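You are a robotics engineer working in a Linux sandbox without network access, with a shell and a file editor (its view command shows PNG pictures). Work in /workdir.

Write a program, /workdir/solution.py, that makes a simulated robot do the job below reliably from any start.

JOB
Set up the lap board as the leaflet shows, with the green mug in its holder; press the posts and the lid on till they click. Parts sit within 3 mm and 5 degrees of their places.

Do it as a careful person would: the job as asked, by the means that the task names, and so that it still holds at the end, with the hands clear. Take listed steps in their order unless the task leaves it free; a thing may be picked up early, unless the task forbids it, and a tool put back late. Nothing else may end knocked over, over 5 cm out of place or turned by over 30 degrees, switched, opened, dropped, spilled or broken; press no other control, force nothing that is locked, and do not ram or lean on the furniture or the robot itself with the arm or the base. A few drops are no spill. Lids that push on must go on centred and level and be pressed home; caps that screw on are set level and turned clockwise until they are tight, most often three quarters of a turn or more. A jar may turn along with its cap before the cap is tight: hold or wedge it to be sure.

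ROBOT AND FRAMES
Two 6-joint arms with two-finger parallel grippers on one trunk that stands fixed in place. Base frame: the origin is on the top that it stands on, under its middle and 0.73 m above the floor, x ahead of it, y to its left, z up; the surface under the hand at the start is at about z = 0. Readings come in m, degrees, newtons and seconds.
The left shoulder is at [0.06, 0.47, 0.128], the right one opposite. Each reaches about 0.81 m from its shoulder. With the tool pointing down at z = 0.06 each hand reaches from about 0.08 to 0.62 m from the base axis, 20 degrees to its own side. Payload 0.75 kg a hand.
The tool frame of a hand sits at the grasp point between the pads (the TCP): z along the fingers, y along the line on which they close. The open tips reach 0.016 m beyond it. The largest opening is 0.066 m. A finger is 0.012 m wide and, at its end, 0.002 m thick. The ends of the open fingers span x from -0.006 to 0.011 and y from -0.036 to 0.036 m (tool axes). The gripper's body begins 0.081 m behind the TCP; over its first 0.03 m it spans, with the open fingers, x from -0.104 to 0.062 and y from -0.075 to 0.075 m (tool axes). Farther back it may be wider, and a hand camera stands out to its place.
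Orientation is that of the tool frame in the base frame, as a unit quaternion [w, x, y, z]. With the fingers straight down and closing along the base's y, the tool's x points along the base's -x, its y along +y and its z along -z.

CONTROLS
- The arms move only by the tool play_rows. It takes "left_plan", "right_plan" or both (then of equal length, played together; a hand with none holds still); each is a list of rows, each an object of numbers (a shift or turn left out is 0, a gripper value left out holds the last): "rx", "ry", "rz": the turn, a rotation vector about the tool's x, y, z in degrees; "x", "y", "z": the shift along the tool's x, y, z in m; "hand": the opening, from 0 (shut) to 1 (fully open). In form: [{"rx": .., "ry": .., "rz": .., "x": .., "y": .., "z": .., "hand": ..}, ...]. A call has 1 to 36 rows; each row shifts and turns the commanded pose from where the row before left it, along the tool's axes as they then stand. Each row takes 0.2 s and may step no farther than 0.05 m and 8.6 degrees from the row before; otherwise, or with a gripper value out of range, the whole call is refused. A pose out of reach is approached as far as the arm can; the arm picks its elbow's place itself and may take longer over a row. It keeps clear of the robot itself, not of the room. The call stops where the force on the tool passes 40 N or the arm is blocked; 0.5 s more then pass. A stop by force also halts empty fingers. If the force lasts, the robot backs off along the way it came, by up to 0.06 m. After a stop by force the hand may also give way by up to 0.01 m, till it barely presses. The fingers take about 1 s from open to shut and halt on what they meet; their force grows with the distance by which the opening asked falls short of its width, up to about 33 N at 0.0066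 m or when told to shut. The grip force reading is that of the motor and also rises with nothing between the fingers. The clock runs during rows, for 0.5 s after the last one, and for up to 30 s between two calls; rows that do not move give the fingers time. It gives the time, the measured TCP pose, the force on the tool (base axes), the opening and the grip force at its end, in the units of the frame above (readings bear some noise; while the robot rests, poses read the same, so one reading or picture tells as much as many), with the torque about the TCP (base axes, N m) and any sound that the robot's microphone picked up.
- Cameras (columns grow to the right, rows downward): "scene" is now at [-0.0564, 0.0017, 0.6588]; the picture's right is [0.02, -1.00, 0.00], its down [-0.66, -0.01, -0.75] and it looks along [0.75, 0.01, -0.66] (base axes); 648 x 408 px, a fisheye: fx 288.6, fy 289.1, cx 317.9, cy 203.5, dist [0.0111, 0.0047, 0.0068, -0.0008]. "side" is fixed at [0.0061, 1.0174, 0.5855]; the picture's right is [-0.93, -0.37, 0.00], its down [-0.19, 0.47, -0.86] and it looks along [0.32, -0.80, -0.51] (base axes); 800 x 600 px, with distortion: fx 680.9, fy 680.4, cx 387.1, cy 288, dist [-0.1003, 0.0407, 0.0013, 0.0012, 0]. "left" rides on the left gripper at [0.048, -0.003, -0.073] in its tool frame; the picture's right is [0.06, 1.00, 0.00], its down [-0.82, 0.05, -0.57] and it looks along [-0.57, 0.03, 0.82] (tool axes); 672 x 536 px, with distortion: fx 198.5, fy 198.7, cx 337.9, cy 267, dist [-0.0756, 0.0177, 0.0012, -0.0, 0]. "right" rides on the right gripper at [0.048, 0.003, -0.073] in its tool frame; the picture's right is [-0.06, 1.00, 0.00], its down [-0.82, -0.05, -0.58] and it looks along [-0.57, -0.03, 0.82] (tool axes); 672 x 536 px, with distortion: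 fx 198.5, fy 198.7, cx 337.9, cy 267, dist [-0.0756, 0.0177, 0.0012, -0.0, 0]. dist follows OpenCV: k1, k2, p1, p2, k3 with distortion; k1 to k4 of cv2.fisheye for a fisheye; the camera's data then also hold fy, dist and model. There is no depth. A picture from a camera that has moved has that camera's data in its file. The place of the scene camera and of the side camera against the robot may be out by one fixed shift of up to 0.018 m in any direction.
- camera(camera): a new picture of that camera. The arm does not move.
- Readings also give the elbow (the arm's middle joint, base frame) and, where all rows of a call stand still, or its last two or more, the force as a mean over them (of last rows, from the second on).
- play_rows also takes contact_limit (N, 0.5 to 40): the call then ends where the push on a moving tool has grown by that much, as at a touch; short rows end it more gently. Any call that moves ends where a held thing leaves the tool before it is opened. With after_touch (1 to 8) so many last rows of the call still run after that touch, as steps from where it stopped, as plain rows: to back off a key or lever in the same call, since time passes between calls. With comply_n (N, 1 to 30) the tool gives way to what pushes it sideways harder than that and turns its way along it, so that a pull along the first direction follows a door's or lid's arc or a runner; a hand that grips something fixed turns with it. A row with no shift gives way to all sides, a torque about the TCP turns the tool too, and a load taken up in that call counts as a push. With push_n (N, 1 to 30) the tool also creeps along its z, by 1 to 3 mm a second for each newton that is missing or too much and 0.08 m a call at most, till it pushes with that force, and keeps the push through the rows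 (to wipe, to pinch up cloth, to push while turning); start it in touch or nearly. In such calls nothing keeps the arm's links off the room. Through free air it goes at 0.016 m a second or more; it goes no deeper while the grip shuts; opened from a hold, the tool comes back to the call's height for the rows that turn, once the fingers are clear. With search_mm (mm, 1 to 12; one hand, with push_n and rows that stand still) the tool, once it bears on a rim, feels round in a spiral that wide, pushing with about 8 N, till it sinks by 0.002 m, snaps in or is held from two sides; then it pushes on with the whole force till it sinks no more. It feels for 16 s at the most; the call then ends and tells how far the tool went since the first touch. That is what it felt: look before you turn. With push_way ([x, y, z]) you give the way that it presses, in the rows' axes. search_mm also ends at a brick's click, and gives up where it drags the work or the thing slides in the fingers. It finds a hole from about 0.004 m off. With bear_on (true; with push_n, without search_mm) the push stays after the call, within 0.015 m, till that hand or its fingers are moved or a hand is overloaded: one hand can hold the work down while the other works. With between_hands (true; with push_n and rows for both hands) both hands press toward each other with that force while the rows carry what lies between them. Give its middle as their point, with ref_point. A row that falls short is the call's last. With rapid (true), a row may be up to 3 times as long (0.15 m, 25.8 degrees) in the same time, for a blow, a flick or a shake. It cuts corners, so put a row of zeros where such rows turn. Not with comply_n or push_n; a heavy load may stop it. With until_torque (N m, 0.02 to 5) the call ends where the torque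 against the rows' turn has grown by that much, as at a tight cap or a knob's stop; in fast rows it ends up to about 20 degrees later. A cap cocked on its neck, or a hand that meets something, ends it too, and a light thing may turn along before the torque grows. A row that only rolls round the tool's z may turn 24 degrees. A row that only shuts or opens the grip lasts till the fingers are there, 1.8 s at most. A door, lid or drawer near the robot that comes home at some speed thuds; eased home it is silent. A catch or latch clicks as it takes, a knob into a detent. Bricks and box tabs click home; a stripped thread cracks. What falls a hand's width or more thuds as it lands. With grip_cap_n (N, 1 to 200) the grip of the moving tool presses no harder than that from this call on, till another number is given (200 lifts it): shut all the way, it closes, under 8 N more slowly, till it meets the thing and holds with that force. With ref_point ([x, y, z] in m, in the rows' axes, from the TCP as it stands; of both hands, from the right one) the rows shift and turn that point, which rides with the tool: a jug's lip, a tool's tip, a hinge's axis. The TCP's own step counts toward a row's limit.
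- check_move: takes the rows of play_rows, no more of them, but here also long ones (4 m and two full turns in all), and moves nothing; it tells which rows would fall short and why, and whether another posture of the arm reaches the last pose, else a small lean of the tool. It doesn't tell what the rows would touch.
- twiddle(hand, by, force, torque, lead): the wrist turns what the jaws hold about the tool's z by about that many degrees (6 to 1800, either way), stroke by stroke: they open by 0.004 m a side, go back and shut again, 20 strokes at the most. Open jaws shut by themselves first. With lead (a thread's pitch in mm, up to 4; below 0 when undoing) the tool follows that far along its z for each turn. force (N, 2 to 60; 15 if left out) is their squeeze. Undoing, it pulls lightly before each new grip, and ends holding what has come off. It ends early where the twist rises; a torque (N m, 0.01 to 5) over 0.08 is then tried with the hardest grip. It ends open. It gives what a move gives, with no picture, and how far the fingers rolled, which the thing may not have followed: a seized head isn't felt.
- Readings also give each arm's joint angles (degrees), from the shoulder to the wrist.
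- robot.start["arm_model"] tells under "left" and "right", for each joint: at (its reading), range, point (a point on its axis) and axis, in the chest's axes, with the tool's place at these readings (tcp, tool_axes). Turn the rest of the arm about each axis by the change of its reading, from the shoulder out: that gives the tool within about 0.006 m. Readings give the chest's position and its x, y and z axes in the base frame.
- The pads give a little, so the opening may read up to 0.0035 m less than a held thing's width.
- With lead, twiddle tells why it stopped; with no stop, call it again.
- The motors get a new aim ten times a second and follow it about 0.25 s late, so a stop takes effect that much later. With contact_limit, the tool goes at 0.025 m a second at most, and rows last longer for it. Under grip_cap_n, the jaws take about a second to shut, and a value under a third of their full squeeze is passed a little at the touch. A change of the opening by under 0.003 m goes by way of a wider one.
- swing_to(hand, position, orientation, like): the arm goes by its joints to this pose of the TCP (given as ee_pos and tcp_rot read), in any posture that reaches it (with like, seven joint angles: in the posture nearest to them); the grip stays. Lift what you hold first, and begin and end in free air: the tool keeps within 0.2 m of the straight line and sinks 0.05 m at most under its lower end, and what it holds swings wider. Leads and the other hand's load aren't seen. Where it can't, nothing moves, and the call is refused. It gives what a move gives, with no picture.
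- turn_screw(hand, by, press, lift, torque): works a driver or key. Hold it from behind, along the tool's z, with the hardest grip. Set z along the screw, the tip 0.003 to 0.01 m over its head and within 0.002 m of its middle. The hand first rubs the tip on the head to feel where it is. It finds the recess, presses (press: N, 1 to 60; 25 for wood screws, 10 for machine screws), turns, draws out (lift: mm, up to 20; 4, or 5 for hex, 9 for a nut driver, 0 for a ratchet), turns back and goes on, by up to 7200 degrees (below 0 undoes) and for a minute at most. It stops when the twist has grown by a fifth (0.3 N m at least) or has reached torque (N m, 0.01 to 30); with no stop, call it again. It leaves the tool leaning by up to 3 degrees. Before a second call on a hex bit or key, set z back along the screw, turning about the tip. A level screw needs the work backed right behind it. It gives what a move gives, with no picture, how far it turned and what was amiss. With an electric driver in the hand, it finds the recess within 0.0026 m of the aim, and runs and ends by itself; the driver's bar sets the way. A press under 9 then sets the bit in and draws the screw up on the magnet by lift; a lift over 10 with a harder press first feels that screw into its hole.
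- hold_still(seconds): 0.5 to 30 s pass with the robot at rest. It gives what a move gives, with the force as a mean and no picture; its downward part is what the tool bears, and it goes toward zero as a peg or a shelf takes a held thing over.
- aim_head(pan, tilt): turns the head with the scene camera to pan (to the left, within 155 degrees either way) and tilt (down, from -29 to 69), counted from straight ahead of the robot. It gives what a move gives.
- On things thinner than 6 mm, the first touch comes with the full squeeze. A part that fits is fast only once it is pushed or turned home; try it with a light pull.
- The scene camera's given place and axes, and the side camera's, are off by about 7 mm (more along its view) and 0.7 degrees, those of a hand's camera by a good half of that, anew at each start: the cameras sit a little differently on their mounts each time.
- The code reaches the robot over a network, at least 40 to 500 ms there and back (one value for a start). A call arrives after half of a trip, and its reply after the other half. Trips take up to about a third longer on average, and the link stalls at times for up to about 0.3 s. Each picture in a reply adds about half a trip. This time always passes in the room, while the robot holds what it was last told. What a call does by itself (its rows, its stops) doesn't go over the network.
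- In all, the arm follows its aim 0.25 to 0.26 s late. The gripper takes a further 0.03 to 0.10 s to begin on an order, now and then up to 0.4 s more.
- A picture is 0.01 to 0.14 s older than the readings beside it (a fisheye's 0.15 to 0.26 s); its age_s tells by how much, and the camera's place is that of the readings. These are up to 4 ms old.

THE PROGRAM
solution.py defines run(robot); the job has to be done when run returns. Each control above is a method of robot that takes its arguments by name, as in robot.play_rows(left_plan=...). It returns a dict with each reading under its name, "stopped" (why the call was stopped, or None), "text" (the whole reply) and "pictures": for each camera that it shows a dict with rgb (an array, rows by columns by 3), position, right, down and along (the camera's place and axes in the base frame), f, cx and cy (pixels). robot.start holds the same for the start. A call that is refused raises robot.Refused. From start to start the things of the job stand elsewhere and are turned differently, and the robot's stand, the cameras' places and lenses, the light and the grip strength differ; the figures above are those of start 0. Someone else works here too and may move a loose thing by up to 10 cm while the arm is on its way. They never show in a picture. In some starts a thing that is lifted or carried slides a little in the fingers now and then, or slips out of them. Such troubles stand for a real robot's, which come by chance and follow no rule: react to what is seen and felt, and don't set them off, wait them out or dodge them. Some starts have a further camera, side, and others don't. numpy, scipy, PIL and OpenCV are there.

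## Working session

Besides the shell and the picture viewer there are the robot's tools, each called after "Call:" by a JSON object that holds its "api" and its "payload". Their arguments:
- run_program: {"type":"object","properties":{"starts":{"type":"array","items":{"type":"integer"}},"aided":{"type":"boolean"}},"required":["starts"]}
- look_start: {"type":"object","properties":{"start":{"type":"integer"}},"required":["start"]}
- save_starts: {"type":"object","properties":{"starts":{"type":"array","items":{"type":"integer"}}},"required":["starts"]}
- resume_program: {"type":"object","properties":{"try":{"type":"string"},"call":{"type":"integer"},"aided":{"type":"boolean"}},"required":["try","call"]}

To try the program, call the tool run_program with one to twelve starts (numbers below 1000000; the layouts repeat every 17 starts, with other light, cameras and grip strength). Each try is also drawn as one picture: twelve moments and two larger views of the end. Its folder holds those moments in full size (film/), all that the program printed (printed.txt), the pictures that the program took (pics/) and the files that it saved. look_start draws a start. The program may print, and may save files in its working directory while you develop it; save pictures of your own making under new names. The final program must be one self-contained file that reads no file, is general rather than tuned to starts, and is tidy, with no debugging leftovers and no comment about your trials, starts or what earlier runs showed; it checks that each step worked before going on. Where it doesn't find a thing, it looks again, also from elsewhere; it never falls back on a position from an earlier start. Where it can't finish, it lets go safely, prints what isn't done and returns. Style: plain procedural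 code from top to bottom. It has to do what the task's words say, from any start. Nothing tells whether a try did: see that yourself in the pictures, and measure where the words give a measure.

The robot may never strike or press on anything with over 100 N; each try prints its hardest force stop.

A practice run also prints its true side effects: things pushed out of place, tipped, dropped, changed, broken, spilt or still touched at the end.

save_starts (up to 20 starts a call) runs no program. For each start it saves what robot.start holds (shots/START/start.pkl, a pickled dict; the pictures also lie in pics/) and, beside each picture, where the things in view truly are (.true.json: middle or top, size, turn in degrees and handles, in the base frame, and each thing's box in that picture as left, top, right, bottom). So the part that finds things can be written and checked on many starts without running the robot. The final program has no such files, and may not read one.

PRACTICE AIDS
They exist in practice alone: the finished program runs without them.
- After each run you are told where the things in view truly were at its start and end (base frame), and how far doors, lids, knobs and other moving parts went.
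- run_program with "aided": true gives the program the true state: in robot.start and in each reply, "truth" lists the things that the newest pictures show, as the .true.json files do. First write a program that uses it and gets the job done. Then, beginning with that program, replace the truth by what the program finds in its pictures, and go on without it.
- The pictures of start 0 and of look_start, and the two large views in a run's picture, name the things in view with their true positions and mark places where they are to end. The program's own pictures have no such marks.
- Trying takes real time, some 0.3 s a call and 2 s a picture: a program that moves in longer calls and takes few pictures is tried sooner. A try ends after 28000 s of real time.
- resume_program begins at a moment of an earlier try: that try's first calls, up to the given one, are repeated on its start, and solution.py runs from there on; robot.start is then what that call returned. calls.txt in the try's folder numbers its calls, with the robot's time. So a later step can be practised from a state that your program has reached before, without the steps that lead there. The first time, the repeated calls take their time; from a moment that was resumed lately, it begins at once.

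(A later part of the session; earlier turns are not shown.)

```bash
cd /workdir && cat src/g_look.py
```

```text
# ---------------------------------------------------------------- finding things

NOWHERE = pose(-9000, 0, -9000)
IN_BLOCK = pose(z=5)


def camera_pose(picture):
    turn = Rotation.from_matrix(np.transpose([picture['right'], picture['down'], picture['along']]))
    return pose(*np.multiply(picture['position'], 1000), *turn.as_rotvec(degrees=True))


def look(w, arm=None):
    """A view from an arm's camera, or from the scene camera."""
    read(w, w.robot.hold_still(seconds=0.5))
    name = arm.name if arm else 'scene'
    picture = w.robot.camera(camera=name)['pictures'][name]
    balls = [arm_balls(other, joints(other), other.opening) for other in w.arms if other is not arm]
    balls = [np.concatenate(each) for each in zip(*balls)]
    return make_view(picture, tool(arm) @ arm.mount if arm else camera_pose(picture) @ w.scene_error, balls, arm)


def fit_thing(w, view, thing, T, about, spread, reach):
    others = [(other.kind.shape, other.T) for other in w.things if other is not thing]
    if view.arm:
        others.append((fingers(view.arm.opening), tool(view.arm)))
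    return fit_outline(view, thing.kind.shape, T, others, about, spread, reach)


def fit_resting(w, view, thing, T, point=(0, 0, 0), doubt=10):
    """Fits a thing that rests within about doubt of the pose T, truest at the given point of it.
    It keeps its tilt and its height; the fit's rise tells how much higher it seemed to be."""
    about = pose(*apply(T, point)[0])
    far = norm(about[:3, 3] - view.T[:3, 3])
    reach = np.clip(doubt * (4 if thing.name in ('board', 'leaflet') else 1) * view.lens['f'] / far, 5, 18)
    tilt = 1 if thing.name == 'straw' else 0.3
    fit = fit_thing(w, view, thing, T, about, [doubt, doubt, 0.6 + far / 250, tilt, tilt, doubt], reach)
    x, y, fit.rise, _, _, yaw = unpose(inv(about) @ fit.T @ inv(T) @ about)
    fit.T = about @ pose(x, y, rz=yaw if thing.kind.period or T[2, 2] < 0.99 else 0) @ inv(about) @ T
    return fit


def shift(w, thing, T):
    """Notes a thing's new pose, and takes along what stands on it."""
    for other in w.things:
        if other.on is thing:
            shift(w, other, T @ inv(thing.T) @ other.T)
    thing.T = T


def named(w, name):
    return next(thing for thing in w.things if thing.name == name)


def apart(A, B):
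    """How far two poses lie apart, seen from above."""
    return norm(A[:2, 3] - B[:2, 3])


def end_for_end(thing, T):
    """The pose T turned half round the middle of the thing's main colour, which looks much the same."""
    middle = pose(*apply(T, (thing.kind.marks.min(0) + thing.kind.marks.max(0)) / 2)[0])
    return middle @ pose(rz=180) @ inv(middle) @ T


def mistaken(thing, T, other):
    """Tells whether a thing at the pose T would lie largely inside another one of its colour."""
    gaps = box_gaps(apply(inv(other.T) @ T, thing.kind.marks), other.kind.bulk)
    return other.kind.colour == thing.kind.colour and np.median(gaps) < 2


def search(w, view, thing, lying):
    """Fits of a thing, upright or lying, wherever a view shows its colour and no other thing accounts for it."""
    if thing.name == 'straw' and not lying:
        fit = fit_resting(w, view, thing, named(w, 'block').T @ IN_BLOCK)
        fit.T = named(w, 'block').T @ IN_BLOCK
        return [fit]
    taken, spots = view.robot.copy(), TABLE.copy()
    if view.arm:
        for corners in np.split(fingers(view.arm.opening).corners, 2):
            paint(view, taken, apply(tool(view.arm), corners))
    for other in w.things:
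        if other is not thing and (other.name == 'leaflet' or other.kind.colour == thing.kind.colour):
            paint(view, taken, apply(other.T, other.kind.shape.corners))
        elif other is not thing and other.name in ('board', 'block'):
            spots[box_gaps(apply(inv(other.T), TABLE + [0, 0, 9]), other.kind.bulk) < 0, 2] = other.kind.bulk[0, 6]
    poses = stances(thing.kind, lying)
    found = sightings(view, thing.kind, poses[:3] + poses[-2:] if thing.name == 'leaflet' else poses, spots, taken)
    if lying or thing.name in ('board', 'spoon'):
        found += [end_for_end(thing, T) for T in found]
    fits = [fit_resting(w, view, thing, T, thing.kind.marks.mean(0)) for T in found]
    return [fit for fit in fits if not any(mistaken(thing, fit.T, other) for other in w.things if other is not thing)]


def locate(w, view, thing, point=(0, 0, 0), least=0.7):
    """A thing's pose in a view, be it where it was or elsewhere; None if the view doesn't show it."""
    fits = [fit_resting(w, view, thing, thing.T, point)]
    if thing.name == 'post' and fallen(thing.T):
        fits.append(fit_resting(w, view, thing, end_for_end(thing, fits[0].T), point))
    if fits[0].share < 0.75:
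        fits += [fit_resting(w, view, thing, thing.goal, point)] + search(w, view, thing, False)
        if thing.kind.lying and max(fit.share for fit in fits) < (0.7 if thing.goal is NOWHERE else 0.93):
            fits += search(w, view, thing, True)
    best = max(fits, key=score)
    if view.arm and 0.3 < best.share < 0.8 and thing.name in PARTS:
        askew = fit_thing(w, view, thing, best.T, pose(*apply(best.T, point)[0]), [8] * 6, 18)
        best = askew if askew.score > best.score + 0.15 else best
    return best.T if best.share > least else None


def track(w, view, thing, point=(0, 0, 0), doubt=3):
    """Measures a thing anew in a hand's view, and tells whether it is still there, as far as that shows.
    Things rest at known heights, so a height that seems to be off is put down to the arm."""
    fit = fit_resting(w, view, thing, thing.T, point, doubt)
    if fit.share > 0.7 and fit.count > 20:
        shift(w, thing, fit.T)
        view.T, view.arm.stand = pose(z=-fit.rise) @ [view.T, view.arm.stand]
    return fit.share > 0.4 or fit.count < 25


def track_base(w, view, base, point):
    """Measures the board, and what stands on it as a base, near a point of the base."""
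    board = named(w, 'board')
    if base.on:
        track(w, view, board, apply(inv(board.T) @ base.T, point) * [1, 1, 0])
    if not track(w, view, base, point):
        raise Trouble('the %s is not where it was' % base.name)


def survey(w):
    """Follows up with the scene camera whatever is missing or has been moved."""
    view = look(w)
    for thing in w.things:
        fit = fit_resting(w, view, thing, thing.T)
        if thing.T is NOWHERE or fit.count > 20 and fit.share < (0.3 if thing.on else 0.6):
            T = locate(w, view, thing, least=0.85 if thing.on else 0.7)
            if T is not None and apart(T, thing.T if thing.on else thing.missed) > 20:
                shift(w, thing, T)
                thing.on = None
        elif fit.share > 0.7 and not thing.on and apart(fit.T, thing.T) > 8 and thing.name != 'straw':
            shift(w, thing, fit.T)


def hunt(w, thing):
    """Looks for a missing thing with the hand cameras, from all over the table."""
    for least in (0.7, 0.5):
        for arm in w.arms:
            for waist in (35, -10, -50, -85):
                travel(w, arm, np.array([waist * SIDES[arm.name], 0, 70, 0, 95, 0]))
                T = locate(w, look(w, arm), thing, least=least)
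                if T is not None:
                    shift(w, thing, T)
                    park(w, arm)
                    return
            park(w, arm)
    raise Trouble('the %s is nowhere to be seen' % thing.name)


# ---------------------------------------------------------------- calibration

def viewpoints(w, arm, count):
    """Joint angles from which the hand camera sees the whole board, as unlike each other as may be."""
    middle = named(w, 'board').T[:3, 3]
    x, y, _ = middle - shoulder(arm)
    aside, tilt, roll, far = np.reshape(np.meshgrid([0, -15, 15, -30, 30], [30, 0, 15, 45], [0, -60, 60],
                                                    [220, 180, 260]), (4, -1))
    q = solve_joints(arm, pose(*middle, rz=np.degrees(np.arctan2(y, x))) @ pose(rx=aside) @ pose(ry=180 - tilt)
                     @ pose(z=-far, rz=roll))
    q = q[(leeway(arm, q) > 5) & (clearance(w, arm, q, 66) > 70)]
    if len(q) < count:
        raise Trouble('there is no room to look at the board')
    chosen = [q[0]]
    while len(chosen) < count:
        chosen.append(q[norm((q[:, None] - chosen) * [1, 1, 1, 1, 1, 0.5], axis=-1).min(1).argmax()])
    return chosen[:1] + sorted(chosen[1:], key=lambda q: q[5])


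def measurement(view, fit, about):
    """A fitted pose in the camera's frame, with the weights for its errors."""
    doubt = 4 * inv(fit.firmness)[:6, :6] + np.diag([0.28, 0.28, 0.28, 0.14, 0.14, 0.14]) ** 2
    return Record(T=inv(view.T) @ fit.T @ about, weights=inv(np.linalg.cholesky(doubt)))


def measure_board(w, view):
    """The board's pose in a view whose own pose may be well off."""
    board = named(w, 'board')
    fit = fit_thing(w, view, board, board.T, board.T, [30, 30, 15, 5, 5, 8], 45 if view.arm else 13)
    if fit.share < 0.75:
        fit = max([fit_thing(w, view, board, board.T @ pose(x, y), board.T, [30, 30, 15, 5, 5, 8], 24)
                   for x in (-30, 0, 30) for y in (-30, 0, 30)], key=score)
    fit = fit_thing(w, view, board, fit.T, fit.T, [30, 30, 30, 8, 8, 8], 4)
    return measurement(view, fit, pose()) if fit.share > 0.75 else None


def measure_fingers(view):
    """The pose of the point between the open fingers in the hand camera's frame."""
    T = tool(view.arm)
    fit = fit_outline(view, fingers(view.arm.opening), T, [], T @ pose(*PINCH), [6, 6, 6, 1, 1, 1], 18)
    return measurement(view, fit, pose(*PINCH)) if fit.share > 0.75 else None


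def adjust(w, shots):
    """Finds the joints' offsets, the arms' stands, the cameras' mounts and the board's pose that explain the
    shots best. Tells the worst error that is left, in standard deviations."""
    board = named(w, 'board')
    level = pose(*unpose(board.T) * [1, 1, 0, 0, 0, 1])
    spread = np.array([[1.5, 0.6, 0.8, 4, 2, 5], [4, 4, 4, 0.4, 0.4, 0.4], [6, 4, 1, 0.4, 0.4, 0]] * 2
                      + [[12, 12, 12, 0.7, 0.7, 0.7], [99, 99, 0.3, 0.02, 0.02, 20]])

    def errors(x):
        rows = x.reshape(8, 6) * spread
        for arm, (offsets, mount, stand) in zip(w.arms, (rows[:3], rows[3:6])):
            arm.offsets, arm.mount = offsets, pose(*mount) @ arm.given_mount
            arm.stand = pose(*shoulder(arm)) @ pose(*stand) @ pose(*-shoulder(arm))
        w.scene_error, board.T = pose(*rows[6]), level @ pose(*rows[7])
        misses = [x]
        for arm, reading, target, seen in shots:
            camera = tool(arm, reading + arm.offsets) @ arm.mount if arm else reading @ w.scene_error
            expected = inv(arm.mount) @ pose(*PINCH) if target == 'fingers' else inv(camera) @ board.T
            misses.append(seen.weights @ unpose(inv(seen.T) @ expected))
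        return np.concatenate(misses)

    misses = errors(least_squares(errors, np.zeros(48), method='lm', xtol=1e-4, ftol=1e-4).x)
    board.T = pose(*unpose(board.T) * [1, 1, 0, 0, 0, 1])
    return abs(misses).max()


def calibrate(w):
    """Looks at the board with all cameras to learn where the arms and the cameras truly are."""
    if named(w, 'board').T is NOWHERE:
        hunt(w, named(w, 'board'))
    view = look(w)
    shots = [(None, camera_pose(view.lens), 'board', measure_board(w, view))]
    for arm in w.arms:
        for q in viewpoints(w, arm, 6):
            travel(w, arm, q)
            view = look(w, arm)
            shots += [(arm, arm.reading, 'board', measure_board(w, view)),
                      (arm, arm.reading, 'fingers', measure_fingers(view))]
            shots = [shot for shot in shots if shot[3]]
            if adjust(w, shots) > 8:
                adjust(w, [])
                raise Trouble('the views of the board disagree')
        targets = [target for by, _, target, _ in shots if by is arm]
        if targets.count('board') < 4 or 'fingers' not in targets:
            raise Trouble('the %s camera did not see the board well' % arm.name)
        park(w, arm)
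    for thing in w.things:
        if thing.name not in ('board', 'leaflet'):
            thing.T = NOWHERE
    w.calibrated = True
```

```bash
cd /workdir && cat src/h_work.py
```

```text
# ---------------------------------------------------------------- handling the parts

def holding(arm):
    return 0.7 < arm.opening < PARTS[arm.held.name].width + 6


def measure_hold(w, arm, view, doubt=0.05):
    """Measures how the part sits in the fingers. A picture tells little about its distance from the camera,
    so that is trusted to within doubt, unless the part is seen to have slid."""
    thing, T, pinch = arm.held, tool(arm) @ arm.hold, tool(arm) @ pose(*PINCH)
    sight, wobble = pinch @ pose(ry=-28), np.array(PARTS[thing.name].wobble)
    fit = fit_thing(w, view, thing, T, sight, [2, 2, doubt, *wobble], 13)
    slid = fit_thing(w, view, thing, T, pinch, [3, 2, 3, *wobble], 13)
    if beats(slid, fit, 0.075) or abs(unpose(inv(sight) @ fit.T @ inv(T) @ sight)[0]) > 1.5:
        fit = slid
    if fit.share < 0.75:
        turned = [fit_thing(w, view, thing, pinch @ pose(z=4, ry=turn) @ inv(pinch) @ T, pinch,
                            [6, 4, 6, *2 * wobble], 24) for turn in (0, -12, 12, -28, 28)]
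        fit = max([fit] + [other for other in turned if beats(other, fit, 0.14)], key=score)
    if fit.share < 0.45 or not holding(arm):
        raise Trouble('the %s is not in the fingers as it should be' % thing.name)
    thing.T, arm.hold = fit.T, inv(tool(arm)) @ fit.T


def approach(w, arm, thing, goal):
    """Brings the open hand over a part, following it if it is moved, and gives a grip that suits its goal."""
    opening = pick_opening(thing, thing.T)
    set_fingers(w, arm, opening)
    for _ in range(4):
        grip, before = plan_move(w, arm, thing, thing.T, goal)[1], thing.T
        if grip is None:
            break
        travel(w, arm, solve_joints(arm, pose(z=pick_rise(thing)) @ way_in(thing, thing.T) @ grip))
        view = look(w, arm)
        for other in w.things:
            if other is not thing and not other.on and apart(other.T, thing.T) < 180:
                track(w, view, other, doubt=8)
        T = locate(w, view, thing, apply(grip, PINCH), 0.6)
        if T is None:
            thing.T, thing.missed = NOWHERE, before
            raise Trouble('the %s is not where it was' % thing.name)
        thing.T = T
        change = unpose(inv(before @ grip) @ T @ grip)
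        if (norm(change[:3]) < 15 and norm(change[3:]) < 12
                and effort(w, arm, T @ grip[None], pick_rise(thing), opening, thing, 8 * fallen(T))[0] < np.inf):
            return grip
    raise Trouble('the %s arm cannot get at the %s' % (arm.name, thing.name))


def pick(w, arm, thing, goal):
    """Grips a part and lifts it."""
    part = PARTS[thing.name]
    grip = approach(w, arm, thing, goal)
    heights = apply(thing.T, thing.kind.shape.corners)[:, 2]
    tips = apply(thing.T @ grip, fingers(part.width).corners)[:, 2].min()
    grip = inv(thing.T) @ pose(z=np.clip(heights.min() + 0.5 - tips, 0, 4)) @ thing.T @ grip
    above = min(heights.max() - apply(thing.T @ grip, PINCH)[0, 2] + 12, pick_rise(thing))
    ready = way_in(thing, thing.T)
    ready = pose(z=above * (ready is thing.T)) @ ready @ grip
    glide(w, arm, ready)
    settle(w, arm, ready, PINCH, np.clip((arm.opening - part.width) / 8, 1, 2))
    glide(w, arm, thing.T @ grip)
    if not track(w, look(w, arm), thing, apply(grip, PINCH)):
        raise Trouble('the %s is not between the fingers' % thing.name)
    settle(w, arm, thing.T @ grip, PINCH, 1.1)
    arm.held, arm.hold = thing, inv(tool(arm)) @ thing.T
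    for other in w.things:
        other.goal = goal if other is thing else NOWHERE
    set_fingers(w, arm, 0)
    if not holding(arm):
        raise Trouble('the fingers missed the %s' % thing.name)
    height = max(pick_rise(thing), (part.depth + 20) * (apart(thing.T, goal) < 15))
    glide(w, arm, pose(z=height) @ tool(arm), 8)
    measure_hold(w, arm, look(w, arm), 0.3)


def push_home(w, arm, T, click):
    """Presses on the held part at the tool pose T: lightly, then harder up to the force click until it clicks."""
    foot = arm.hold[:3, 3]
    press(w, arm, T, foot, [1, 3])
    for force in range(10, click + 1, 4):
        if not w.clicked:
            press(w, arm, T, foot, [force - 2, force])
    if click:
        press(w, arm, tool(arm), foot, [8, 5, 3])
    press(w, arm, tool(arm), foot, [0])


def is_fast(w, arm):
    """Tries the held part with a light pull."""
    T = tool(arm)
    glide(w, arm, pose(z=10) @ T, 5, False)
    fast = tool(arm)[2, 3] - T[2, 3] < 2.5
    if fast:
        glide(w, arm, T, 5, False)
    return fast


def seat(w, arm, goal, depth, click):
    """Lowers the held part by depth to the pose goal, unless it is held up, and tells whether it is home."""
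    T = goal @ inv(arm.hold)
    w.clicked = False
    for height in range(depth - 8, 8, -25):
        glide(w, arm, pose(z=height) @ T, 7, False)
        if tool(arm)[2, 3] > T[2, 3] + height + 4.5:
            press(w, arm, pose(z=height) @ T, PINCH, [2, 4])
        if tool(arm)[2, 3] > T[2, 3] + height + 4.5:
            return False
    glide(w, arm, T, 7, False)
    push_home(w, arm, T, click)
    if click:
        return w.clicked or is_fast(w, arm)
    return (tool(arm) @ arm.hold)[2, 3] < goal[2, 3] + max(4.5, depth / 8)


def centre(w, arm, base, spot):
    """Evens out the play of the held part in its place, holding it just off the bottom."""
    height = (tool(arm) @ arm.hold)[2, 3] + 1.5
    for _ in range(3):
        view = look(w, arm)
        measure_hold(w, arm, view)
        track_base(w, view, base, spot[:3, 3])
        goal = base.T @ spot
        if apart(arm.held.T, goal) < PARTS[arm.held.name].play:
            return
        settle(w, arm, pose(z=height - goal[2, 3]) @ goal @ inv(arm.hold), arm.hold[:3, 3], 0.8)


def release(w, arm):
    thing = arm.held
    thing.T = tool(arm) @ arm.hold
    set_fingers(w, arm, PARTS[thing.name].release)
    arm.held = None
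    glide(w, arm, pose(z=pick_rise(thing) - 10) @ tool(arm), 8)


def measure_swing(w, arm, base):
    """Measures with the scene camera how a long part, whose foot the hand can't see, hangs over its base."""
    view = look(w)
    fit = fit_thing(w, view, base, base.T, base.T, [5, 5, 1, 0.1, 0.1, 0.1], 5)
    if fit.share > 0.7 and fit.count > 20:
        view.T = pose(*(base.T - fit.T)[:3, 3]) @ view.T
        fit = fit_thing(w, view, arm.held, arm.held.T, tool(arm) @ pose(*PINCH), [1, 0.1, 1, 0.03, 4, 0.03], 10)
        if fit.share > 0.7 and fit.count > 20:
            foot = (inv(tool(arm)) @ fit.T)[:3, 3]
            swing = np.degrees(np.cross(unit(arm.hold[:3, 3] - PINCH), unit(foot - PINCH))[1])
            arm.hold = pose(*PINCH, ry=swing) @ pose(*-PINCH) @ arm.hold


def line_up(w, arm, base, spot, depth):
    """Brings the held part just over a spot on a base. Gives its goal, or None if it has turned in the fingers."""
    frame = base or Record(T=pose())
    planned, mouth = frame.T @ spot @ inv(arm.hold), spot[:3, 3] + [0, 0, depth]
    blind = base and not in_sight(arm, arm.hold)
    back = solve_joints(arm, pose(*-140 * unit(planned[:2, 2]), depth + 20) @ planned)
    if blind and leeway(arm, back) > 0 and clearance(w, arm, back, arm.opening, arm.held, load_of(arm)) > 10:
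        travel(w, arm, back)
        track_base(w, look(w, arm), base, mouth)
    travel(w, arm, solve_joints(arm, pose(z=depth + 20) @ planned))
    for height, tolerance in ((7, 2), (4, 0.7)):
        view = look(w, arm)
        measure_hold(w, arm, view)
        if blind:
            measure_swing(w, arm, base)
        elif base:
            track_base(w, view, base, mouth)
        T = frame.T @ spot @ inv(arm.hold)
        if norm(unpose(inv(planned) @ T)[3:]) > 4:
            return None
        settle(w, arm, pose(z=depth + height) @ T, arm.hold[:3, 3], tolerance)
    return frame.T @ spot


def place(w, arm, base, spot, depth):
    """Sets the held part on a spot on a base (None: the table) and lets go. Where it doesn't go in, it is tried
    again, and then a little to each side. Gives the spot, turned as the part came to sit."""
    thing, part = arm.held, PARTS[arm.held.name]
    spots = spot @ symmetries(thing)
    for attempt, aside in enumerate([(0, 0), (0, 0), (0, 0), (2, 0), (-2, 0), (0, 2), (0, -2)]):
        poses = (base.T if base else pose()) @ spots @ inv(arm.hold)
        costs = effort(w, arm, poses, depth + 20, part.release, thing, slack=3)
        costs += norm(unpose(inv(tool(arm)) @ poses)[:, 3:], axis=1) / 10 * bool(attempt)
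        if costs.min() == np.inf:
            break
        spot = spots[costs.argmin()]
        goal = line_up(w, arm, base, spot @ pose(*aside), depth)
        if goal is None:
            continue
        if seat(w, arm, goal, depth, part.click if base else 0):
            if base and part.play:
                centre(w, arm, base, spot)
            release(w, arm)
            return spot
        glide(w, arm, pose(z=depth + 20) @ goal @ inv(arm.hold), 8)
    raise Trouble('the %s does not go into its place' % thing.name)


def inspect(w, arm, thing, base, spot):
    """Checks that a part which has been let go sits in its place."""
    view, top = look(w, arm), pose(z=0.8 * thing.kind.bulk[:, 6].max())
    track_base(w, view, base, spot[:3, 3])
    goal = base.T @ spot
    fit = fit_thing(w, view, thing, goal, goal @ top, [3, 3, 0.4, 0.5, 0.5, 3], 10)
    x, y, z, rx, ry, rz = unpose(inv(goal @ top) @ fit.T @ top)
    misfit = np.array([np.hypot(x, y), abs(z), norm([rx, ry, rz * bool(thing.kind.period)])])
    _say('   misfit', thing.name, misfit.round(1))  #dbg
    limits = [2.6, 3.5, 4] if PARTS[thing.name].play else [5, 4, 4.5]
    if (misfit > limits).any() or fit.count > 25 and fit.share < 0.5:
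        raise Trouble('the %s does not sit well' % thing.name)
    thing.T = goal @ pose(x, y)


def resting_places(w, thing, lying):
    """Where a part can stand or lie for a while: a base, a spot on it, the depth to go in, and the pose there."""
    if thing.name == 'straw' and not lying:
        return [(named(w, 'block'), IN_BLOCK, 40, named(w, 'block').T @ IN_BLOCK)]
    x, y = np.reshape(np.meshgrid(range(60, 541, 60), range(-510, 511, 60)), (2, -1, 1))
    spots = (pose(x, y) @ np.reshape(stances(thing.kind, lying)[:36:4], (-1, 4, 4))).reshape(-1, 4, 4)
    points = apply(spots, thing.kind.skin) * [1, 1, 0] + [0, 0, 5]
    gaps = [box_gaps(apply(inv(other.T), points), other.kind.bulk) for other in w.things if other is not thing]
    gaps = np.min(gaps + [box_gaps(points, FIXTURES) - 20, points[..., 0] + 30], (0, 2))
    return [(None, spot, 0, spot) for spot in sorted(spots[gaps > 25], key=lambda spot: apart(spot, thing.T))]


def relay(w, thing, goal, limit):
    """Moves a part to where it can be gripped better for its goal, if that costs less than limit.
    A fallen part may have to be laid down another way before it can be stood up."""
    best, stands, least = None, [], least_effort(w, thing, thing.T)
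    for *place_there, T in resting_places(w, thing, False) + resting_places(w, thing, True):
        if limit <= least or fallen(T) and (limit < least + 80 or not fallen(thing.T)):
            break
        ends = [(goal, 0)] + sorted(stands, key=lambda stand: apart(stand[0], T) + stand[1])[:int(fallen(T))]
        onward = min(least_cost(w, thing, T, end) + rest for end, rest in ends)
        if not fallen(T):
            stands.append((T, onward + 5))
        for arm in w.arms if onward < limit else []:
            cost = plan_move(w, arm, thing, thing.T, T)[0] + onward + 5 * fallen(T)
            if cost < limit:
                limit, best = cost, (arm, T, place_there)
    if best:
        arm, T, place_there = best
        pick(w, arm, thing, T)
        place(w, arm, *place_there)
    return bool(best)


def do_step(w, step):
    """Takes the handiest part for a step to its place, or first to where it is handier."""
    part = PARTS[step.name]
    base = named(w, part.base)
    goal = base.T @ step.spot
    loose = [thing for thing in w.things if thing.name == step.name and not thing.on]
    for thing in loose:
        if thing.T is NOWHERE:
            hunt(w, thing)
        if thing.name == 'straw' and fallen(thing.T):
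            ends = thing.T.copy(), end_for_end(thing, thing.T)
            costs = [min(least_cost(w, thing, T, goal), least_effort(w, thing, T) + 100) for T in ends]
            thing.T = ends[int(costs[1] + 20 < costs[0])]
    loose = [thing for thing in loose if apart(thing.T, goal) < 70] or loose
    options = [(plan_move(w, arm, thing, thing.T, goal)[0], arm, thing) for thing in loose for arm in w.arms]
    cost, arm, thing = min(options, key=lambda option: option[0])
    if cost < 40 or not relay(w, thing, goal, cost - 15):
        pick(w, arm, thing, goal)
        spot = place(w, arm, base, step.spot, part.depth)
        if part.click:
            thing.T = base.T @ spot
        else:
            inspect(w, arm, thing, base, spot)
        step.thing, thing.on = thing, base
        for arm in w.arms:
            arm.failures = []


def clear_hand(w, arm):
    """After a trouble: sets down what the hand still holds, opens it and takes it away."""
    read(w, w.robot.hold_still(seconds=1))
    if arm.held and not holding(arm):
        set_fingers(w, arm, max(PARTS[arm.held.name].release, arm.opening + 8))
        arm.held.T, arm.held = NOWHERE, None
    if tool(arm)[2, 3] < 280:
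        rise(w, arm, 60 + (PARTS[arm.held.name].depth if arm.held else 0))
    if arm.held:
        thing, grips = arm.held, symmetries(arm.held) @ inv(arm.hold)
        places = resting_places(w, thing, False) + resting_places(w, thing, True)
        costs = [effort(w, arm, T @ grips, depth + 20, PARTS[thing.name].opening, thing).min()
                 + apart(T, tool(arm)) / 150 - 50 * T[2, 2] for _, _, depth, T in places]
        if min(costs, default=np.inf) == np.inf:
            raise Trouble('there is no place to set the %s down' % thing.name)
        place(w, arm, *places[np.argmin(costs)][:3])
    park(w, arm)


def let_go(w, arm):
    """As the last resort: lowers what the hand holds until it touches, opens the hand and lifts it."""
    if arm.held:
        down = dict(zip('xyz', (-0.012 * tool(arm)[2, :3]).tolist()))
        with suppress(Trouble):
            send(w, arm, [down] * 36, contact_limit=10)
        set_fingers(w, arm, arm.opening + 12)
        arm.held.T, arm.held = NOWHERE, None
        guess_command(arm)
    rise(w, arm, 80)


def recover(w):
    """Gets both hands empty and clear, by the gentlest means that works."""
    for arm in w.arms:
        arm.failures.append(joints(arm))
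        for remedy in (clear_hand, clear_hand, let_go):
            try:
                remedy(w, arm)
                break
            except (Trouble, w.robot.Refused) as trouble:
                print('Trouble:', trouble)


# ---------------------------------------------------------------- the job

def wake(robot):
    """What the program knows at the start: its arms, and things that it has yet to find."""
    w = Record(robot=robot, clicked=False, scene_error=pose(), calibrated=False,
               things=[Record(name=name, kind=KINDS[name], T=NOWHERE, goal=NOWHERE, missed=NOWHERE, on=None)
                       for name in [*KINDS, 'post', 'post']],
               arms=[Record(name=name, stand=pose(), offsets=np.zeros(6), bias=np.zeros(6), held=None, failures=[])
                     for name in SIDES])
    read(w, robot.start)
    for arm in w.arms:
        arm.given_mount = arm.mount = inv(tool(arm)) @ camera_pose(robot.start['pictures'][arm.name])
        guess_command(arm)
    robot.aim_head(pan=0, tilt=58)
    return w


def run(robot):
    w = wake(robot)
    places = ([('pad', HOLDER)] + [('post', np.add(HOLDER, lug)) for lug in LUGS]
              + [('ring', HOLDER), ('mug', HOLDER), ('lid', (0, 0)), ('straw', (0, 0)),
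                 ('cup', CUP_RIM), ('bowl', BOWL_RIM), ('spoon', SLOT)])
    todo = steps = [Record(name=name, spot=pose(*at, PARTS[name].seat), thing=None, tries=0) for name, at in places]
    while todo and todo[0].tries < 10:
        todo[0].tries += 1
        try:
            for arm in w.arms:
                if not w.calibrated:
                    rise(w, arm, max(310 - tool(arm)[2, 3], 0))
                park(w, arm)
            survey(w)
            todo = [step for step in steps if not (step.thing and step.thing.on)]
            if not w.calibrated:
                calibrate(w)
                far = [norm((named(w, 'board').T @ step.spot)[:3, 3] - shoulder(w.arms[0])) for step in steps[1:4]]
                steps[1:4] = [steps[1 + i] for i in np.argsort(far)[::-1]]
            elif todo:
                do_step(w, todo[0])
        except (Trouble, robot.Refused) as trouble:
            print('Trouble:', trouble)
            recover(w)
    print('Not done: ' + ', '.join(step.name for step in todo) if todo else 'The lap board is set up.')
```

```bash
cd /workdir && cat src/d_vision.py src/e_plan.py
```

```text
# ---------------------------------------------------------------- pictures

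TABLE = np.stack(np.meshgrid(np.arange(-50., 710, 4), np.arange(-640., 641, 4), 0.), -1).reshape(-1, 3)


def project(view, points):
    """The pixels of points that are given in the camera's frame."""
    lens, k = view.lens, view.lens['dist']
    x, y, z = np.moveaxis(points, -1, 0)
    if lens['model'] == 'fisheye':
        r = np.hypot(x, y) + 1e-9
        t = np.arctan2(r, z)
        scale = t * np.polyval([k[3], k[2], k[1], k[0], 1], t * t) / r
        u, v = x * scale, y * scale
    else:
        x, y = x / np.maximum(z, 0.1), y / np.maximum(z, 0.1)
        r2 = np.minimum(x * x + y * y, 9)
        scale = np.polyval([k[4], k[1], k[0], 1], r2) + 2 * (k[2] * y + k[3] * x) * (r2 < 9)
        u, v = x * scale + k[3] * r2, y * scale + k[2] * r2
    return np.stack([u * lens['f'] + lens['cx'], v * lens['fy'] + lens['cy']], -1)


def in_picture(view, pixels):
    return ((pixels > 6) & (pixels < np.array(view.image.shape[1::-1]) - 7)).all(-1)


def nearest(view, pixels):
    """Rows and columns for indexing a picture."""
    whole = np.clip(pixels + 0.5, 0, np.array(view.image.shape[1::-1]) - 1).astype(int)
    return whole[..., 1], whole[..., 0]


def paint(view, mask, points):
    """Marks the pixels that the hull of some points in the room covers."""
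    points = apply(inv(view.T), points)
    pixels = project(view, points[unit(points)[:, 2] > 0.25])
    if len(pixels) > 2:
        cv2.fillConvexPoly(mask, cv2.convexHull(np.round(pixels).astype(np.int32)), 1)


def make_view(picture, T, balls, arm):
    """Balances a picture, rates each pixel for each colour and masks the robot."""
    image = picture['rgb'].astype(np.float32)
    greys = image[::4, ::4].reshape(-1, 3)
    greys = np.vstack([greys[(greys.min(1) > 60) & (greys.max(1) < 245)], PALETTE[:1]])
    cast = unit(PALETTE[0])
    for tolerance in (0.14, 0.07, 0.04):
        off = norm(unit(greys) - cast, axis=1)
        chosen = greys[off <= max(tolerance, off.min())]
        cast = unit(np.median(unit(chosen), 0))
    image *= unit(PALETTE[0]) / cast * 130 / np.clip(np.percentile(chosen.mean(1), 35), 95, 170)
    hue, saturation, value = cv2.split(cv2.cvtColor(image, cv2.COLOR_RGB2HSV))
    like = np.ones((len(RGB),) + hue.shape, np.float32)
    like[COLOUR.black] = ramp(value, 85, 50)
    like[COLOUR.white] = ramp(value, 90, 200) * ramp(saturation, 0.33, 0.15)
    for name, (middle, tolerance, least, most) in HUES.items():
        like[getattr(COLOUR, name)] = (ramp(abs((hue - middle + 180) % 360 - 180), 1.6 * tolerance, tolerance)
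                                       * ramp(saturation, least - 0.06, least + 0.06)
                                       * ramp(saturation, most + 0.08, most) * ramp(value, 25, 45))
    view = Record(lens=picture, T=T, image=image, like=like, arm=arm, robot=np.zeros(hue.shape, np.uint8))
    globe = unit(np.array(list(np.ndindex(3, 3, 3))) - 1.)
    for middle, radius in zip(*balls):
        paint(view, view.robot, middle + globe * (radius + 12))
    for x, y, a, b, radius, foot, top in FIXTURES[:-1]:
        paint(view, view.robot, swept('', [(radius, foot), (radius, top)], (x, y), (a, b), 16)[1].reshape(-1, 3))
    return view


def facing(shape, T):
    """A mesh in the camera's frame: corners, faces, their normals, and planes (below 0: facing the camera)."""
    corners = apply(T, shape.corners)
    quads = corners[shape.faces]
    normals = np.cross(quads[:, 2] - quads[:, 0], quads[:, 3] - quads[:, 1])
    return corners, quads, normals, dot(normals, quads.mean(1))


def cast_rays(rays, bodies):
    """How far each ray goes, the colour that it meets, and on which of the bodies."""
    depth, colour, owner = np.full(len(rays), 9000.), np.zeros(len(rays), int), np.full(len(rays), -1)
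    for body, (shape, T) in enumerate(bodies):
        ways = unit(apply(T, shape.corners))
        middle = unit(ways.mean(0))
        cone = (ways @ middle).min()
        near = np.flatnonzero(rays @ middle >= (cone if cone > 0.1 else -1))
        if not len(near):
            continue
        _, quads, normals, planes = facing(shape, T)
        front = np.flatnonzero(planes < -1e-6)
        sides = np.cross(quads[front], np.roll(quads[front], -1, 1))
        i, j = np.nonzero((rays[near] @ sides[:, 1].T <= 0) & (rays[near] @ sides[:, 3].T <= 0))
        inside = (dot(rays[near[i], None], sides[j, ::2]) <= 1e-9).all(1)
        i, j = near[i[inside]], front[j[inside]]
        far = planes[j] / np.minimum(dot(rays[i], normals[j]), -1e-9)
        np.minimum.at(depth, i, far)
        first = far <= depth[i]
        colour[i[first]], owner[i[first]] = shape.colours[j[first]], body
    return depth, colour, owner


def outline(view, bodies):
    """Points on the first body's visible outline: where on the body, which way is out, and the colours in and out."""
    shape, T = bodies[0]
    focal = view.lens['f']
    corners, quads, _, planes = facing(shape, T)
    shown = ((planes < -1e-6) & (shape.colours != COLOUR.unseen))[shape.edges[:, 2:]]
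    edges = np.vstack([shape.edges[shown[:, 0] & ~shown[:, 1]][:, :3],
                       shape.edges[shown[:, 1] & ~shown[:, 0]][:, [0, 1, 3]]])
    lengths = norm(unit(corners[edges[:, 0]]) - unit(corners[edges[:, 1]]), axis=1) * focal
    ends = np.cumsum(lengths)
    marks = np.arange(0.5, lengths.sum(), np.clip(lengths.sum() / 200, 1.5, 4))
    which = np.searchsorted(ends, marks)
    a, b = corners[edges[which, 0]], corners[edges[which, 1]]
    share = (ends[which] - marks) / lengths[which]
    weight_a, weight_b = share * norm(b, axis=1), (1 - share) * norm(a, axis=1)
    points = (a * weight_a[:, None] + b * weight_b[:, None]) / (weight_a + weight_b)[:, None]
    out = unit(np.cross(a, b))
    out *= -np.sign(dot(out, quads[edges[which, 2]].mean(1)))[:, None]
    pixels = project(view, points)
    rays = np.vstack([unit(points) + out * step / focal for step in (-0.7, 1.2, 3)])
    depth, colour, owner = (found.reshape(3, -1) for found in cast_rays(rays, bodies))
    own = shape.colours[edges[which, 2]]
    ways = unit(project(view, points + 0.1 * unit(b - a)) - pixels)[:, ::-1] * [1, -1]
    ways *= np.sign(dot(ways, project(view, points + 0.1 * out) - pixels))[:, None]
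    seen = (in_picture(view, pixels) & (points[:, 2] > 10) & (view.robot[nearest(view, pixels)] == 0)
            & (owner[0] == 0) & (colour[0] == own) & (colour[1] != own) & (colour[2] == colour[1])
            & (depth[1:] > norm(points, axis=1) - 4).all(0))
    return apply(inv(T), points)[seen], ways[seen], own[seen], colour[1, seen]


def find_edges(view, pixels, ways, inner, outer, reach):
    """How far out from each pixel the picture has an edge between the two colours, and how much that counts."""
    steps = np.arange(-reach - 3, reach + 3.1, 0.5)
    lines = pixels[:, None] + steps[:, None] * ways[:, None]
    aside = ways[:, None, ::-1] * [1, -1]
    colours = sum(cv2.remap(view.image, (lines + k * aside).astype(np.float32), None, cv2.INTER_LINEAR,
                            borderMode=cv2.BORDER_REPLICATE) for k in (-1, 0, 1)) / 3
    by_light = (inner <= COLOUR.black) | (outer == COLOUR.black)
    contrast = unit(np.where(by_light[:, None], PALETTE[inner] - PALETTE[outer],
                             unit(PALETTE[inner]) - unit(PALETTE[outer])))
    level = dot(colours, contrast[:, None])
    fall = np.where(by_light[:, None], (level[:, 4:-6] - level[:, 6:-4]) / 2, level[:, 3:-7] - level[:, 7:-3])
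    like = view.like[(inner[:, None],) + nearest(view, lines)]
    fitting = ramp(np.maximum(like[:, :-10], like[:, 3:-7]), 0, 0.4) * (1 - 0.7 * like[:, 10:] * ~by_light[:, None])
    # Steel mirrors any colour, and black plastic that is seen at a glance mirrors some of what lies behind it.
    steel, black, value = inner == COLOUR.steel, inner == COLOUR.black, colours.max(-1) + 1
    fall[steel] = 0.35 * norm(colours[steel, 4:-6] - colours[steel, 6:-4], axis=-1)
    fitting[black] = np.maximum(fitting, ramp(value[:, :-10] / value[:, 10:], 0.85, 0.55))[black]
    merit = (fall * fitting)[:, 1:-1] * (fall[:, 1:-1] >= fall[:, :-2]) * (fall[:, 1:-1] > fall[:, 2:])
    steps, each = steps[6:-6], np.arange(len(pixels))
    best = np.argmax(np.sqrt(np.maximum(merit, 0)) * np.exp(-0.5 * (steps / reach) ** 2), 1)
    near = colours[each[:, None], best[:, None] + np.arange(1, 12)]
    change = dot(near[:, :-2] - near[:, 2:], unit(near[:, 2] - near[:, 8])[:, None])
    peak = change.max(1)
    change = np.maximum(change - 0.45 * peak[:, None], 0)
    shift = steps[best] + change @ np.arange(-2, 2.1, 0.5) / (change.sum(1) + 1e-9)
    return shift, (merit[each, best] > 3.2) * np.clip(peak / 45, 0.3, 1) * np.where(steel, 0.1, 1)


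def fit_outline(view, shape, T, others, about, spread, reach):
    """Moves a mesh from pose T until its outline lies on the picture's edges. spread tells how far it may
    shift and turn in the frame about, and reach how many pixels off the edges may lie at first.
    The fit tells the count of outline points in sight, and the share of them that lie on edges."""
    to_camera = inv(view.T)
    others = [(other, to_camera @ at) for other, at in others]
    before, after = to_camera @ about, inv(about) @ T
    prior = np.diag(1 / np.r_[spread, 0.2] ** 2)
    x = np.zeros(7)
    for reach in [r for r in (60, 45, 32, 24, 18, 13, 10, 7, 5, 4, 3, 2, 2) if r <= reach]:
        points, ways, inner, outer = outline(view, [(shape, before @ pose(*x[:6]) @ after)] + others)
        if len(points) < 12:
            return Record(T=T, share=0, count=0, score=0)
        nudged = x[:6] + 0.01 * np.vstack([np.zeros(6), np.eye(6)])
        pixels = project(view, apply(before @ pose(*nudged.T) @ after, points))
        shift, weight = find_edges(view, pixels[0], ways, inner, outer, reach)
        slopes = np.c_[dot(pixels[1:] - pixels[0], ways).T / 0.01, np.ones(len(points))]
        miss = shift - x[6]
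        for _ in range(6):
            trust = weight / (1 + (miss / (reach / 4)) ** 2) / (0.4 + reach / 5) ** 2
            firmness = slopes.T @ (slopes * trust[:, None]) + prior
            step = np.linalg.solve(firmness, slopes.T @ (trust * (shift - x[6])) - prior @ x)
            miss = shift - x[6] - slopes @ step
        x += step
    worth = np.where(inner == COLOUR.steel, 0.15, 1)
    met, count = worth @ ((weight > 0) & (abs(miss) < 1.2)), worth.sum()
    view.shown = pixels[0], weight, miss  #dbg
    return Record(T=about @ pose(*x[:6]) @ after, share=met / count, count=count, score=met / (count + 8),
                  firmness=firmness)


def score(fit):
    return fit.score


def beats(fit, other, margin):
    """Tells whether a fit is clearly better than another, and not just because less of its outline shows."""
    return fit.share > other.share + margin and fit.share * fit.count > other.share * other.count


def stances(kind, lying):
    """The ways in which a thing can rest on a level surface at the origin."""
    if lying:
        tips = [(tip, yaw) for tip in kind.lying for yaw in range(0, 360 if tip < 180 else 1, 10)]
    else:
        tips = [(0, yaw) for yaw in range(0, kind.period or 1, 10)]
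    turned = [pose(rz=yaw) @ pose(ry=tip) for tip, yaw in tips]
    return [pose(z=-apply(T, kind.shape.corners)[:, 2].min() * lying) @ T for T in turned]


def sightings(view, kind, poses, spots, taken):
    """Puts each of the poses on each of the spots, and gives those, best first, that have most of the
    thing's colour inside its outline and least around it. Pixels that are taken count for neither."""
    like = view.like[kind.colour] * (taken == 0)
    compass = unit(np.array([(np.cos(a), np.sin(a)) for a in np.radians(range(0, 360, 30))]))
    scores, found = [], []
    for T in poses:
        marks = apply(T, kind.marks)
        pixels = project(view, apply(inv(view.T), spots + [0, 0, marks[0, 2]]))
        chosen = spots[in_picture(view, pixels) & (like[nearest(view, pixels)] > 0.45)]
        chosen = chosen[np.random.default_rng(0).permutation(len(chosen))[:30000 // len(poses)]] - marks[0] * [1, 1, 0]
        pixels = project(view, apply(inv(view.T), chosen[:, None] + marks))
        hull = np.take_along_axis(pixels, (pixels @ compass.T).argmax(1)[..., None], 1)
        hull += 3.5 * compass + 0.08 * (hull - hull.mean(1, keepdims=True))
        around = np.hstack([hull + share * (np.roll(hull, 1, 1) - hull) for share in (0, 0.33, 0.67)])
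        lengths = np.tile(norm(np.roll(hull, 1, 1) - hull, axis=-1), 3)
        pixels += 1.2 * unit(pixels.mean(1, keepdims=True) - pixels)
        scores.append(like[nearest(view, pixels)].mean(1) - dot(like[nearest(view, around)], lengths) / lengths.sum(1))
        found.append(np.tile(T, (len(chosen), 1, 1)))
        found[-1][:, :3, 3] += chosen
    scores, found = np.concatenate(scores), np.concatenate(found)
    places = apply(found, kind.marks[:4])
    best = []
    while len(best) < 8 and len(scores) and scores.max() > 0.12:
        best.append(found[scores.argmax()])
        scores[norm(places - places[scores.argmax()], axis=-1).max(1) < 0.25 * norm(np.ptp(kind.marks, axis=0))] = 0
    return best


# ---------------------------------------------------------------- planning

def grips(height, tilts, radius=0, lean=0, bearings=(0,), along=0):
    """Tool poses in a part's frame that pinch it across its middle or, with a radius, across its wall."""
    return np.array([pose(rz=bearing) @ pose(along, radius, height, rx=-lean) @ pose(rz=flip) @ pose(ry=180 - tilt)
                     @ pose(*-PINCH) for bearing in bearings for flip in (0, 180)[:2 if radius or along else 1]
                     for tilt in range(-tilts, tilts + 1, 5)])


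def part(grips, width, opening, depth, base='board', seat=TOP, click=0, play=0, wobble=(1, 6, 1)):
    """How a part is handled: its grips and their width, the opening to come with, how deep it goes in, what it
    is set on and how high, the hardest push (N) for its click, how far off the middle it may be let go where
    nothing centres it, and how far it may turn in the fingers."""
    release = max(width + 10, 21)
    return Record(**locals())


PARTS = dict(
    pad=part(grips(10, 30), 58, 66, 5, play=2),
    post=part(grips(38, 130), 20, 44, 12, click=22),
    ring=part(grips(8, 35, 42.6, bearings=(35, 60, 85)), 9, 30, 22, seat=76, wobble=(4, 4, 4)),
    mug=part(grips(110, 45, 39, 4), 3, 24, 64, seat=29, play=1.2, wobble=(4, 4, 6)),
    lid=part(grips(19, 40), 24, 46, 8, 'mug', 118, click=30),
    straw=part(grips(172, 110), 8, 34, 145, 'lid', -114),
    cup=part(grips(26, 140), 39, 60, 9, play=2),
    bowl=part(grips(31, 35, 51, 15), 3, 24, 8, play=1.3, wobble=(4, 4, 6)),
    spoon=part(np.vstack([grips(17, 60, along=x) for x in (-20, 10, 25, 39)] + [grips(12, 60, along=64)]),
               26, 38, 8, play=1.3))

PARKED = np.array([0, -30, 90, 0, 108, 0.])


def box_gaps(points, boxes):
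    """How far points lie outside the nearest of some rounded boxes."""
    gaps = np.inf
    for x, y, a, b, radius, foot, top in boxes:
        along, across = abs(points[..., 0] - x) - a, abs(points[..., 1] - y) - b
        aside = np.hypot(np.maximum(along, 0), np.maximum(across, 0)) - radius
        over = np.maximum(points[..., 2] - top, foot - points[..., 2])
        gaps = np.minimum(gaps, np.hypot(np.maximum(aside, 0), np.maximum(over, 0))
                          + np.minimum(np.maximum(aside, over), 0))
    return gaps


def room(w, middles, radii, but, ease):
    """The least gap between some balls and everything but one thing. Gaps under fingertips count ease times."""
    ease = np.where(radii < 4, ease, 1)
    gaps = box_gaps(middles, np.vstack([FIXTURES, BEYOND])) - radii
    gaps = np.minimum(gaps, (middles[..., 2] - radii) * ease)
    for thing in w.things:
        if thing is not but:
            gap = box_gaps(apply(inv(thing.T), middles), thing.kind.bulk) - radii
            gaps = np.minimum(gaps, gap * ease if thing.name == 'board' else gap)
    return gaps.min(-1)


def clearance(w, arm, q, opening, but=None, load=None, ease=1):
    """The least gap around the arm at joint angles q, with the points of its load in the tool's frame."""
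    middles, radii = arm_balls(arm, np.stack([q, q - arm.offsets]), opening)
    (middles, as_read), radii = middles[..., :-3, :], radii[:-3]
    allowed = (box_gaps(apply(inv(arm.stand), as_read), KEEP_OUT) - radii).min(-1)
    if load is not None:
        middles = np.concatenate([middles, apply(tool(arm, q), load)], -2)
        radii = np.r_[radii, np.full(len(load), 4)]
    return np.minimum(room(w, middles, radii, but, ease), 2 * allowed + 2)


def load_of(arm):
    return apply(arm.hold, arm.held.kind.skin) if arm.held else None


def effort(w, arm, poses, rise, opening, but, slack=0):
    """How awkward it is to come down by rise on each of some tool poses; infinite where it can't be done.
    A lying straw is so thin that the fingertips must be let go down to the table."""
    heights = np.linspace(7 * (but.name == 'straw'), rise, 3)
    q = np.stack([solve_joints(arm, pose(z=z) @ poses) for z in heights], -2)
    spare = leeway(arm, q).min(-1) + min(slack, 3)
    able = (spare > 0) & (np.ptp(q, axis=-2).max(-1) < 70) & (abs(q[..., 0, 0]) < 125)
    able &= norm(apply(poses, [0, 0, -HAND])[..., 0, :2] - shoulder(arm)[:2], axis=-1) > 105
    cost = np.full(able.shape, np.inf)
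    if able.any():
        gap = clearance(w, arm, q[able], opening, but, ease=5).min(-1) + slack
        q, tilt = q[able][:, 0], angle(poses[able][:, :3, 2], [0, 0, -1])
        cost[able] = (np.where(gap > 2, (18 / np.maximum(gap, 2)) ** 2, np.inf) + 6 / (spare[able] + 1.5)
                      + (q[:, 3] / 70) ** 2 + (q[:, 5] / 200) ** 2 + (tilt / 25) ** 2
                      + sum(6 * ramp(norm(q - failed, axis=1), 40, 10) for failed in arm.failures))
    return cost


def symmetries(thing):
    return pose(rz=np.arange(0, 360, thing.kind.period or 10))


def fallen(T):
    return T[2, 2] < 0.7


def pick_opening(thing, T):
    """A fallen part may lie close to others, and a touch can't tip it."""
    return PARTS[thing.name].release if fallen(T) else PARTS[thing.name].opening


def way_in(thing, T):
    """The pose of a part, drawn out to where the hand comes down for it: before the mouth of a fallen mug."""
    return T @ pose(z=30) if thing.name == 'mug' and fallen(T) else T


def pick_rise(thing):
    return 70 if thing.name in ('post', 'straw') else 50


def in_sight(arm, hold):
    """Tells whether the hand camera sees the foot of a part that is held in this way."""
    return angle(unit(apply(inv(arm.mount) @ hold, [0, 0, -10])[..., 0, :]), [0, 0, 1]) < 54


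def pick_effort(w, arm, thing, T, held):
    """How awkward some grips are on a part at the pose T.
    When a fallen part can't be had otherwise, the fingers may wedge in beside it."""
    slack = 4 * np.clip(len(arm.failures) - 1, 0, 2) * (T is thing.T and fallen(T))
    return np.max([effort(w, arm, each @ held, pick_rise(thing), pick_opening(thing, T), thing, slack)
                   for each in np.unique([T, way_in(thing, T)], axis=0)], 0)


def least_effort(w, thing, T):
    held = symmetries(thing)[:, None] @ PARTS[thing.name].grips
    return min(pick_effort(w, arm, thing, T, held).min() for arm in w.arms)


def plan_move(w, arm, thing, start, goal):
    """The cost of moving a part with this arm, and the tool's pose on the part for it."""
    part = PARTS[thing.name]
    held = symmetries(thing)[:, None] @ part.grips
    placing = effort(w, arm, goal @ held, part.depth + 20, part.release, thing).min(0)
    held, placing = held[:, placing < np.inf], placing[placing < np.inf]
    if not len(placing):
        return np.inf, None
    aslant = abs(start @ held)[..., 2, 1] - abs(held[..., 2, 1]) > 0.15
    lever = norm(apply(held, PINCH)[..., 0, :2], axis=-1)
    skewed = (abs(inv(held)[..., 1, 3]) > 20) & (abs(held[..., 2, 0]) > 0.53)
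    cost = (pick_effort(w, arm, thing, start, held) + placing + 50 * aslant + 40 * skewed
            + 8 * ~in_sight(arm, inv(held)) + (lever / 35) ** 4 + (held[..., 2, 0] > 0.05))
    return cost.min(), held[np.unravel_index(cost.argmin(), cost.shape)] if cost.min() < np.inf else None


def least_cost(w, thing, start, goal):
    return min(plan_move(w, arm, thing, start, goal)[0] for arm in w.arms)


def raised(arm, q, rise):
    """Joint angles with the tool that much higher, drawn in and tipped as far as the arm needs."""
    T = pose(z=rise) @ tool(arm, q)
    wrist = apply(T, [0, 0, -HAND])[0] - shoulder(arm)
    most = np.sqrt(max(595 ** 2 - wrist[2] ** 2, 200 ** 2))
    T[:2, 3] -= unit(wrist[:2]) * (norm(wrist[:2]) - np.clip(norm(wrist[:2]), 140, most))
    return np.clip(solve_joints(arm, T), LOWEST + arm.offsets, HIGHEST + arm.offsets)


def between(arm, a, b, step):
    """Joint angles from a (left out) to b, by which the tool moves step mm, or a fifth as many degrees, at most."""
    way = tool(arm, np.linspace(a, b, 9))
    changes = unpose(inv(way[:-1]) @ way[1:]).reshape(8, 2, 3)
    length = max((norm(changes, axis=-1) * [8, 44]).max(), abs(b - a).max() * 5)
    return np.linspace(a, b, int(length / step) + 2)[1:]


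def plan_path(w, arm, goal):
    """The corners of a clear way to the joint angles goal."""
    start, load = joints(arm), load_of(arm)
    ends = []
    for q in (start, goal):
        ends += [q] + [raised(arm, q, rise) for rise in (35, 70, 120, 190)] + [np.r_[q[0], PARKED[1:5], q[5]]]
    ends = np.array(ends)
    here, there = clearance(w, arm, ends[[0, 6]], arm.opening, arm.held, load)
    allowed = min(8, here - 2, max(there - 2, -3))
    costs = np.zeros((12, 12))
    for i, j in zip(*np.triu_indices(12, 1)):
        if i < 6 <= j or i in (0, 6):
            way = between(arm, ends[i], ends[j], 25)
            gaps = clearance(w, arm, way, arm.opening, arm.held, load)
            costs[i, j] = 6 + len(way) + (np.maximum(35 - gaps, 0) ** 2).sum() / 30 if gaps.min() > allowed else np.inf
    total = costs[0, :6, None] + costs[:6, 6:] + costs[6, 6:]
    if total.min() == np.inf:
        raise Trouble('there is no clear way for the %s arm' % arm.name)
    i, j = np.unravel_index(total.argmin(), total.shape)
    return [ends[k] for k in dict.fromkeys([i, 6 + j, 6]) if k]
```

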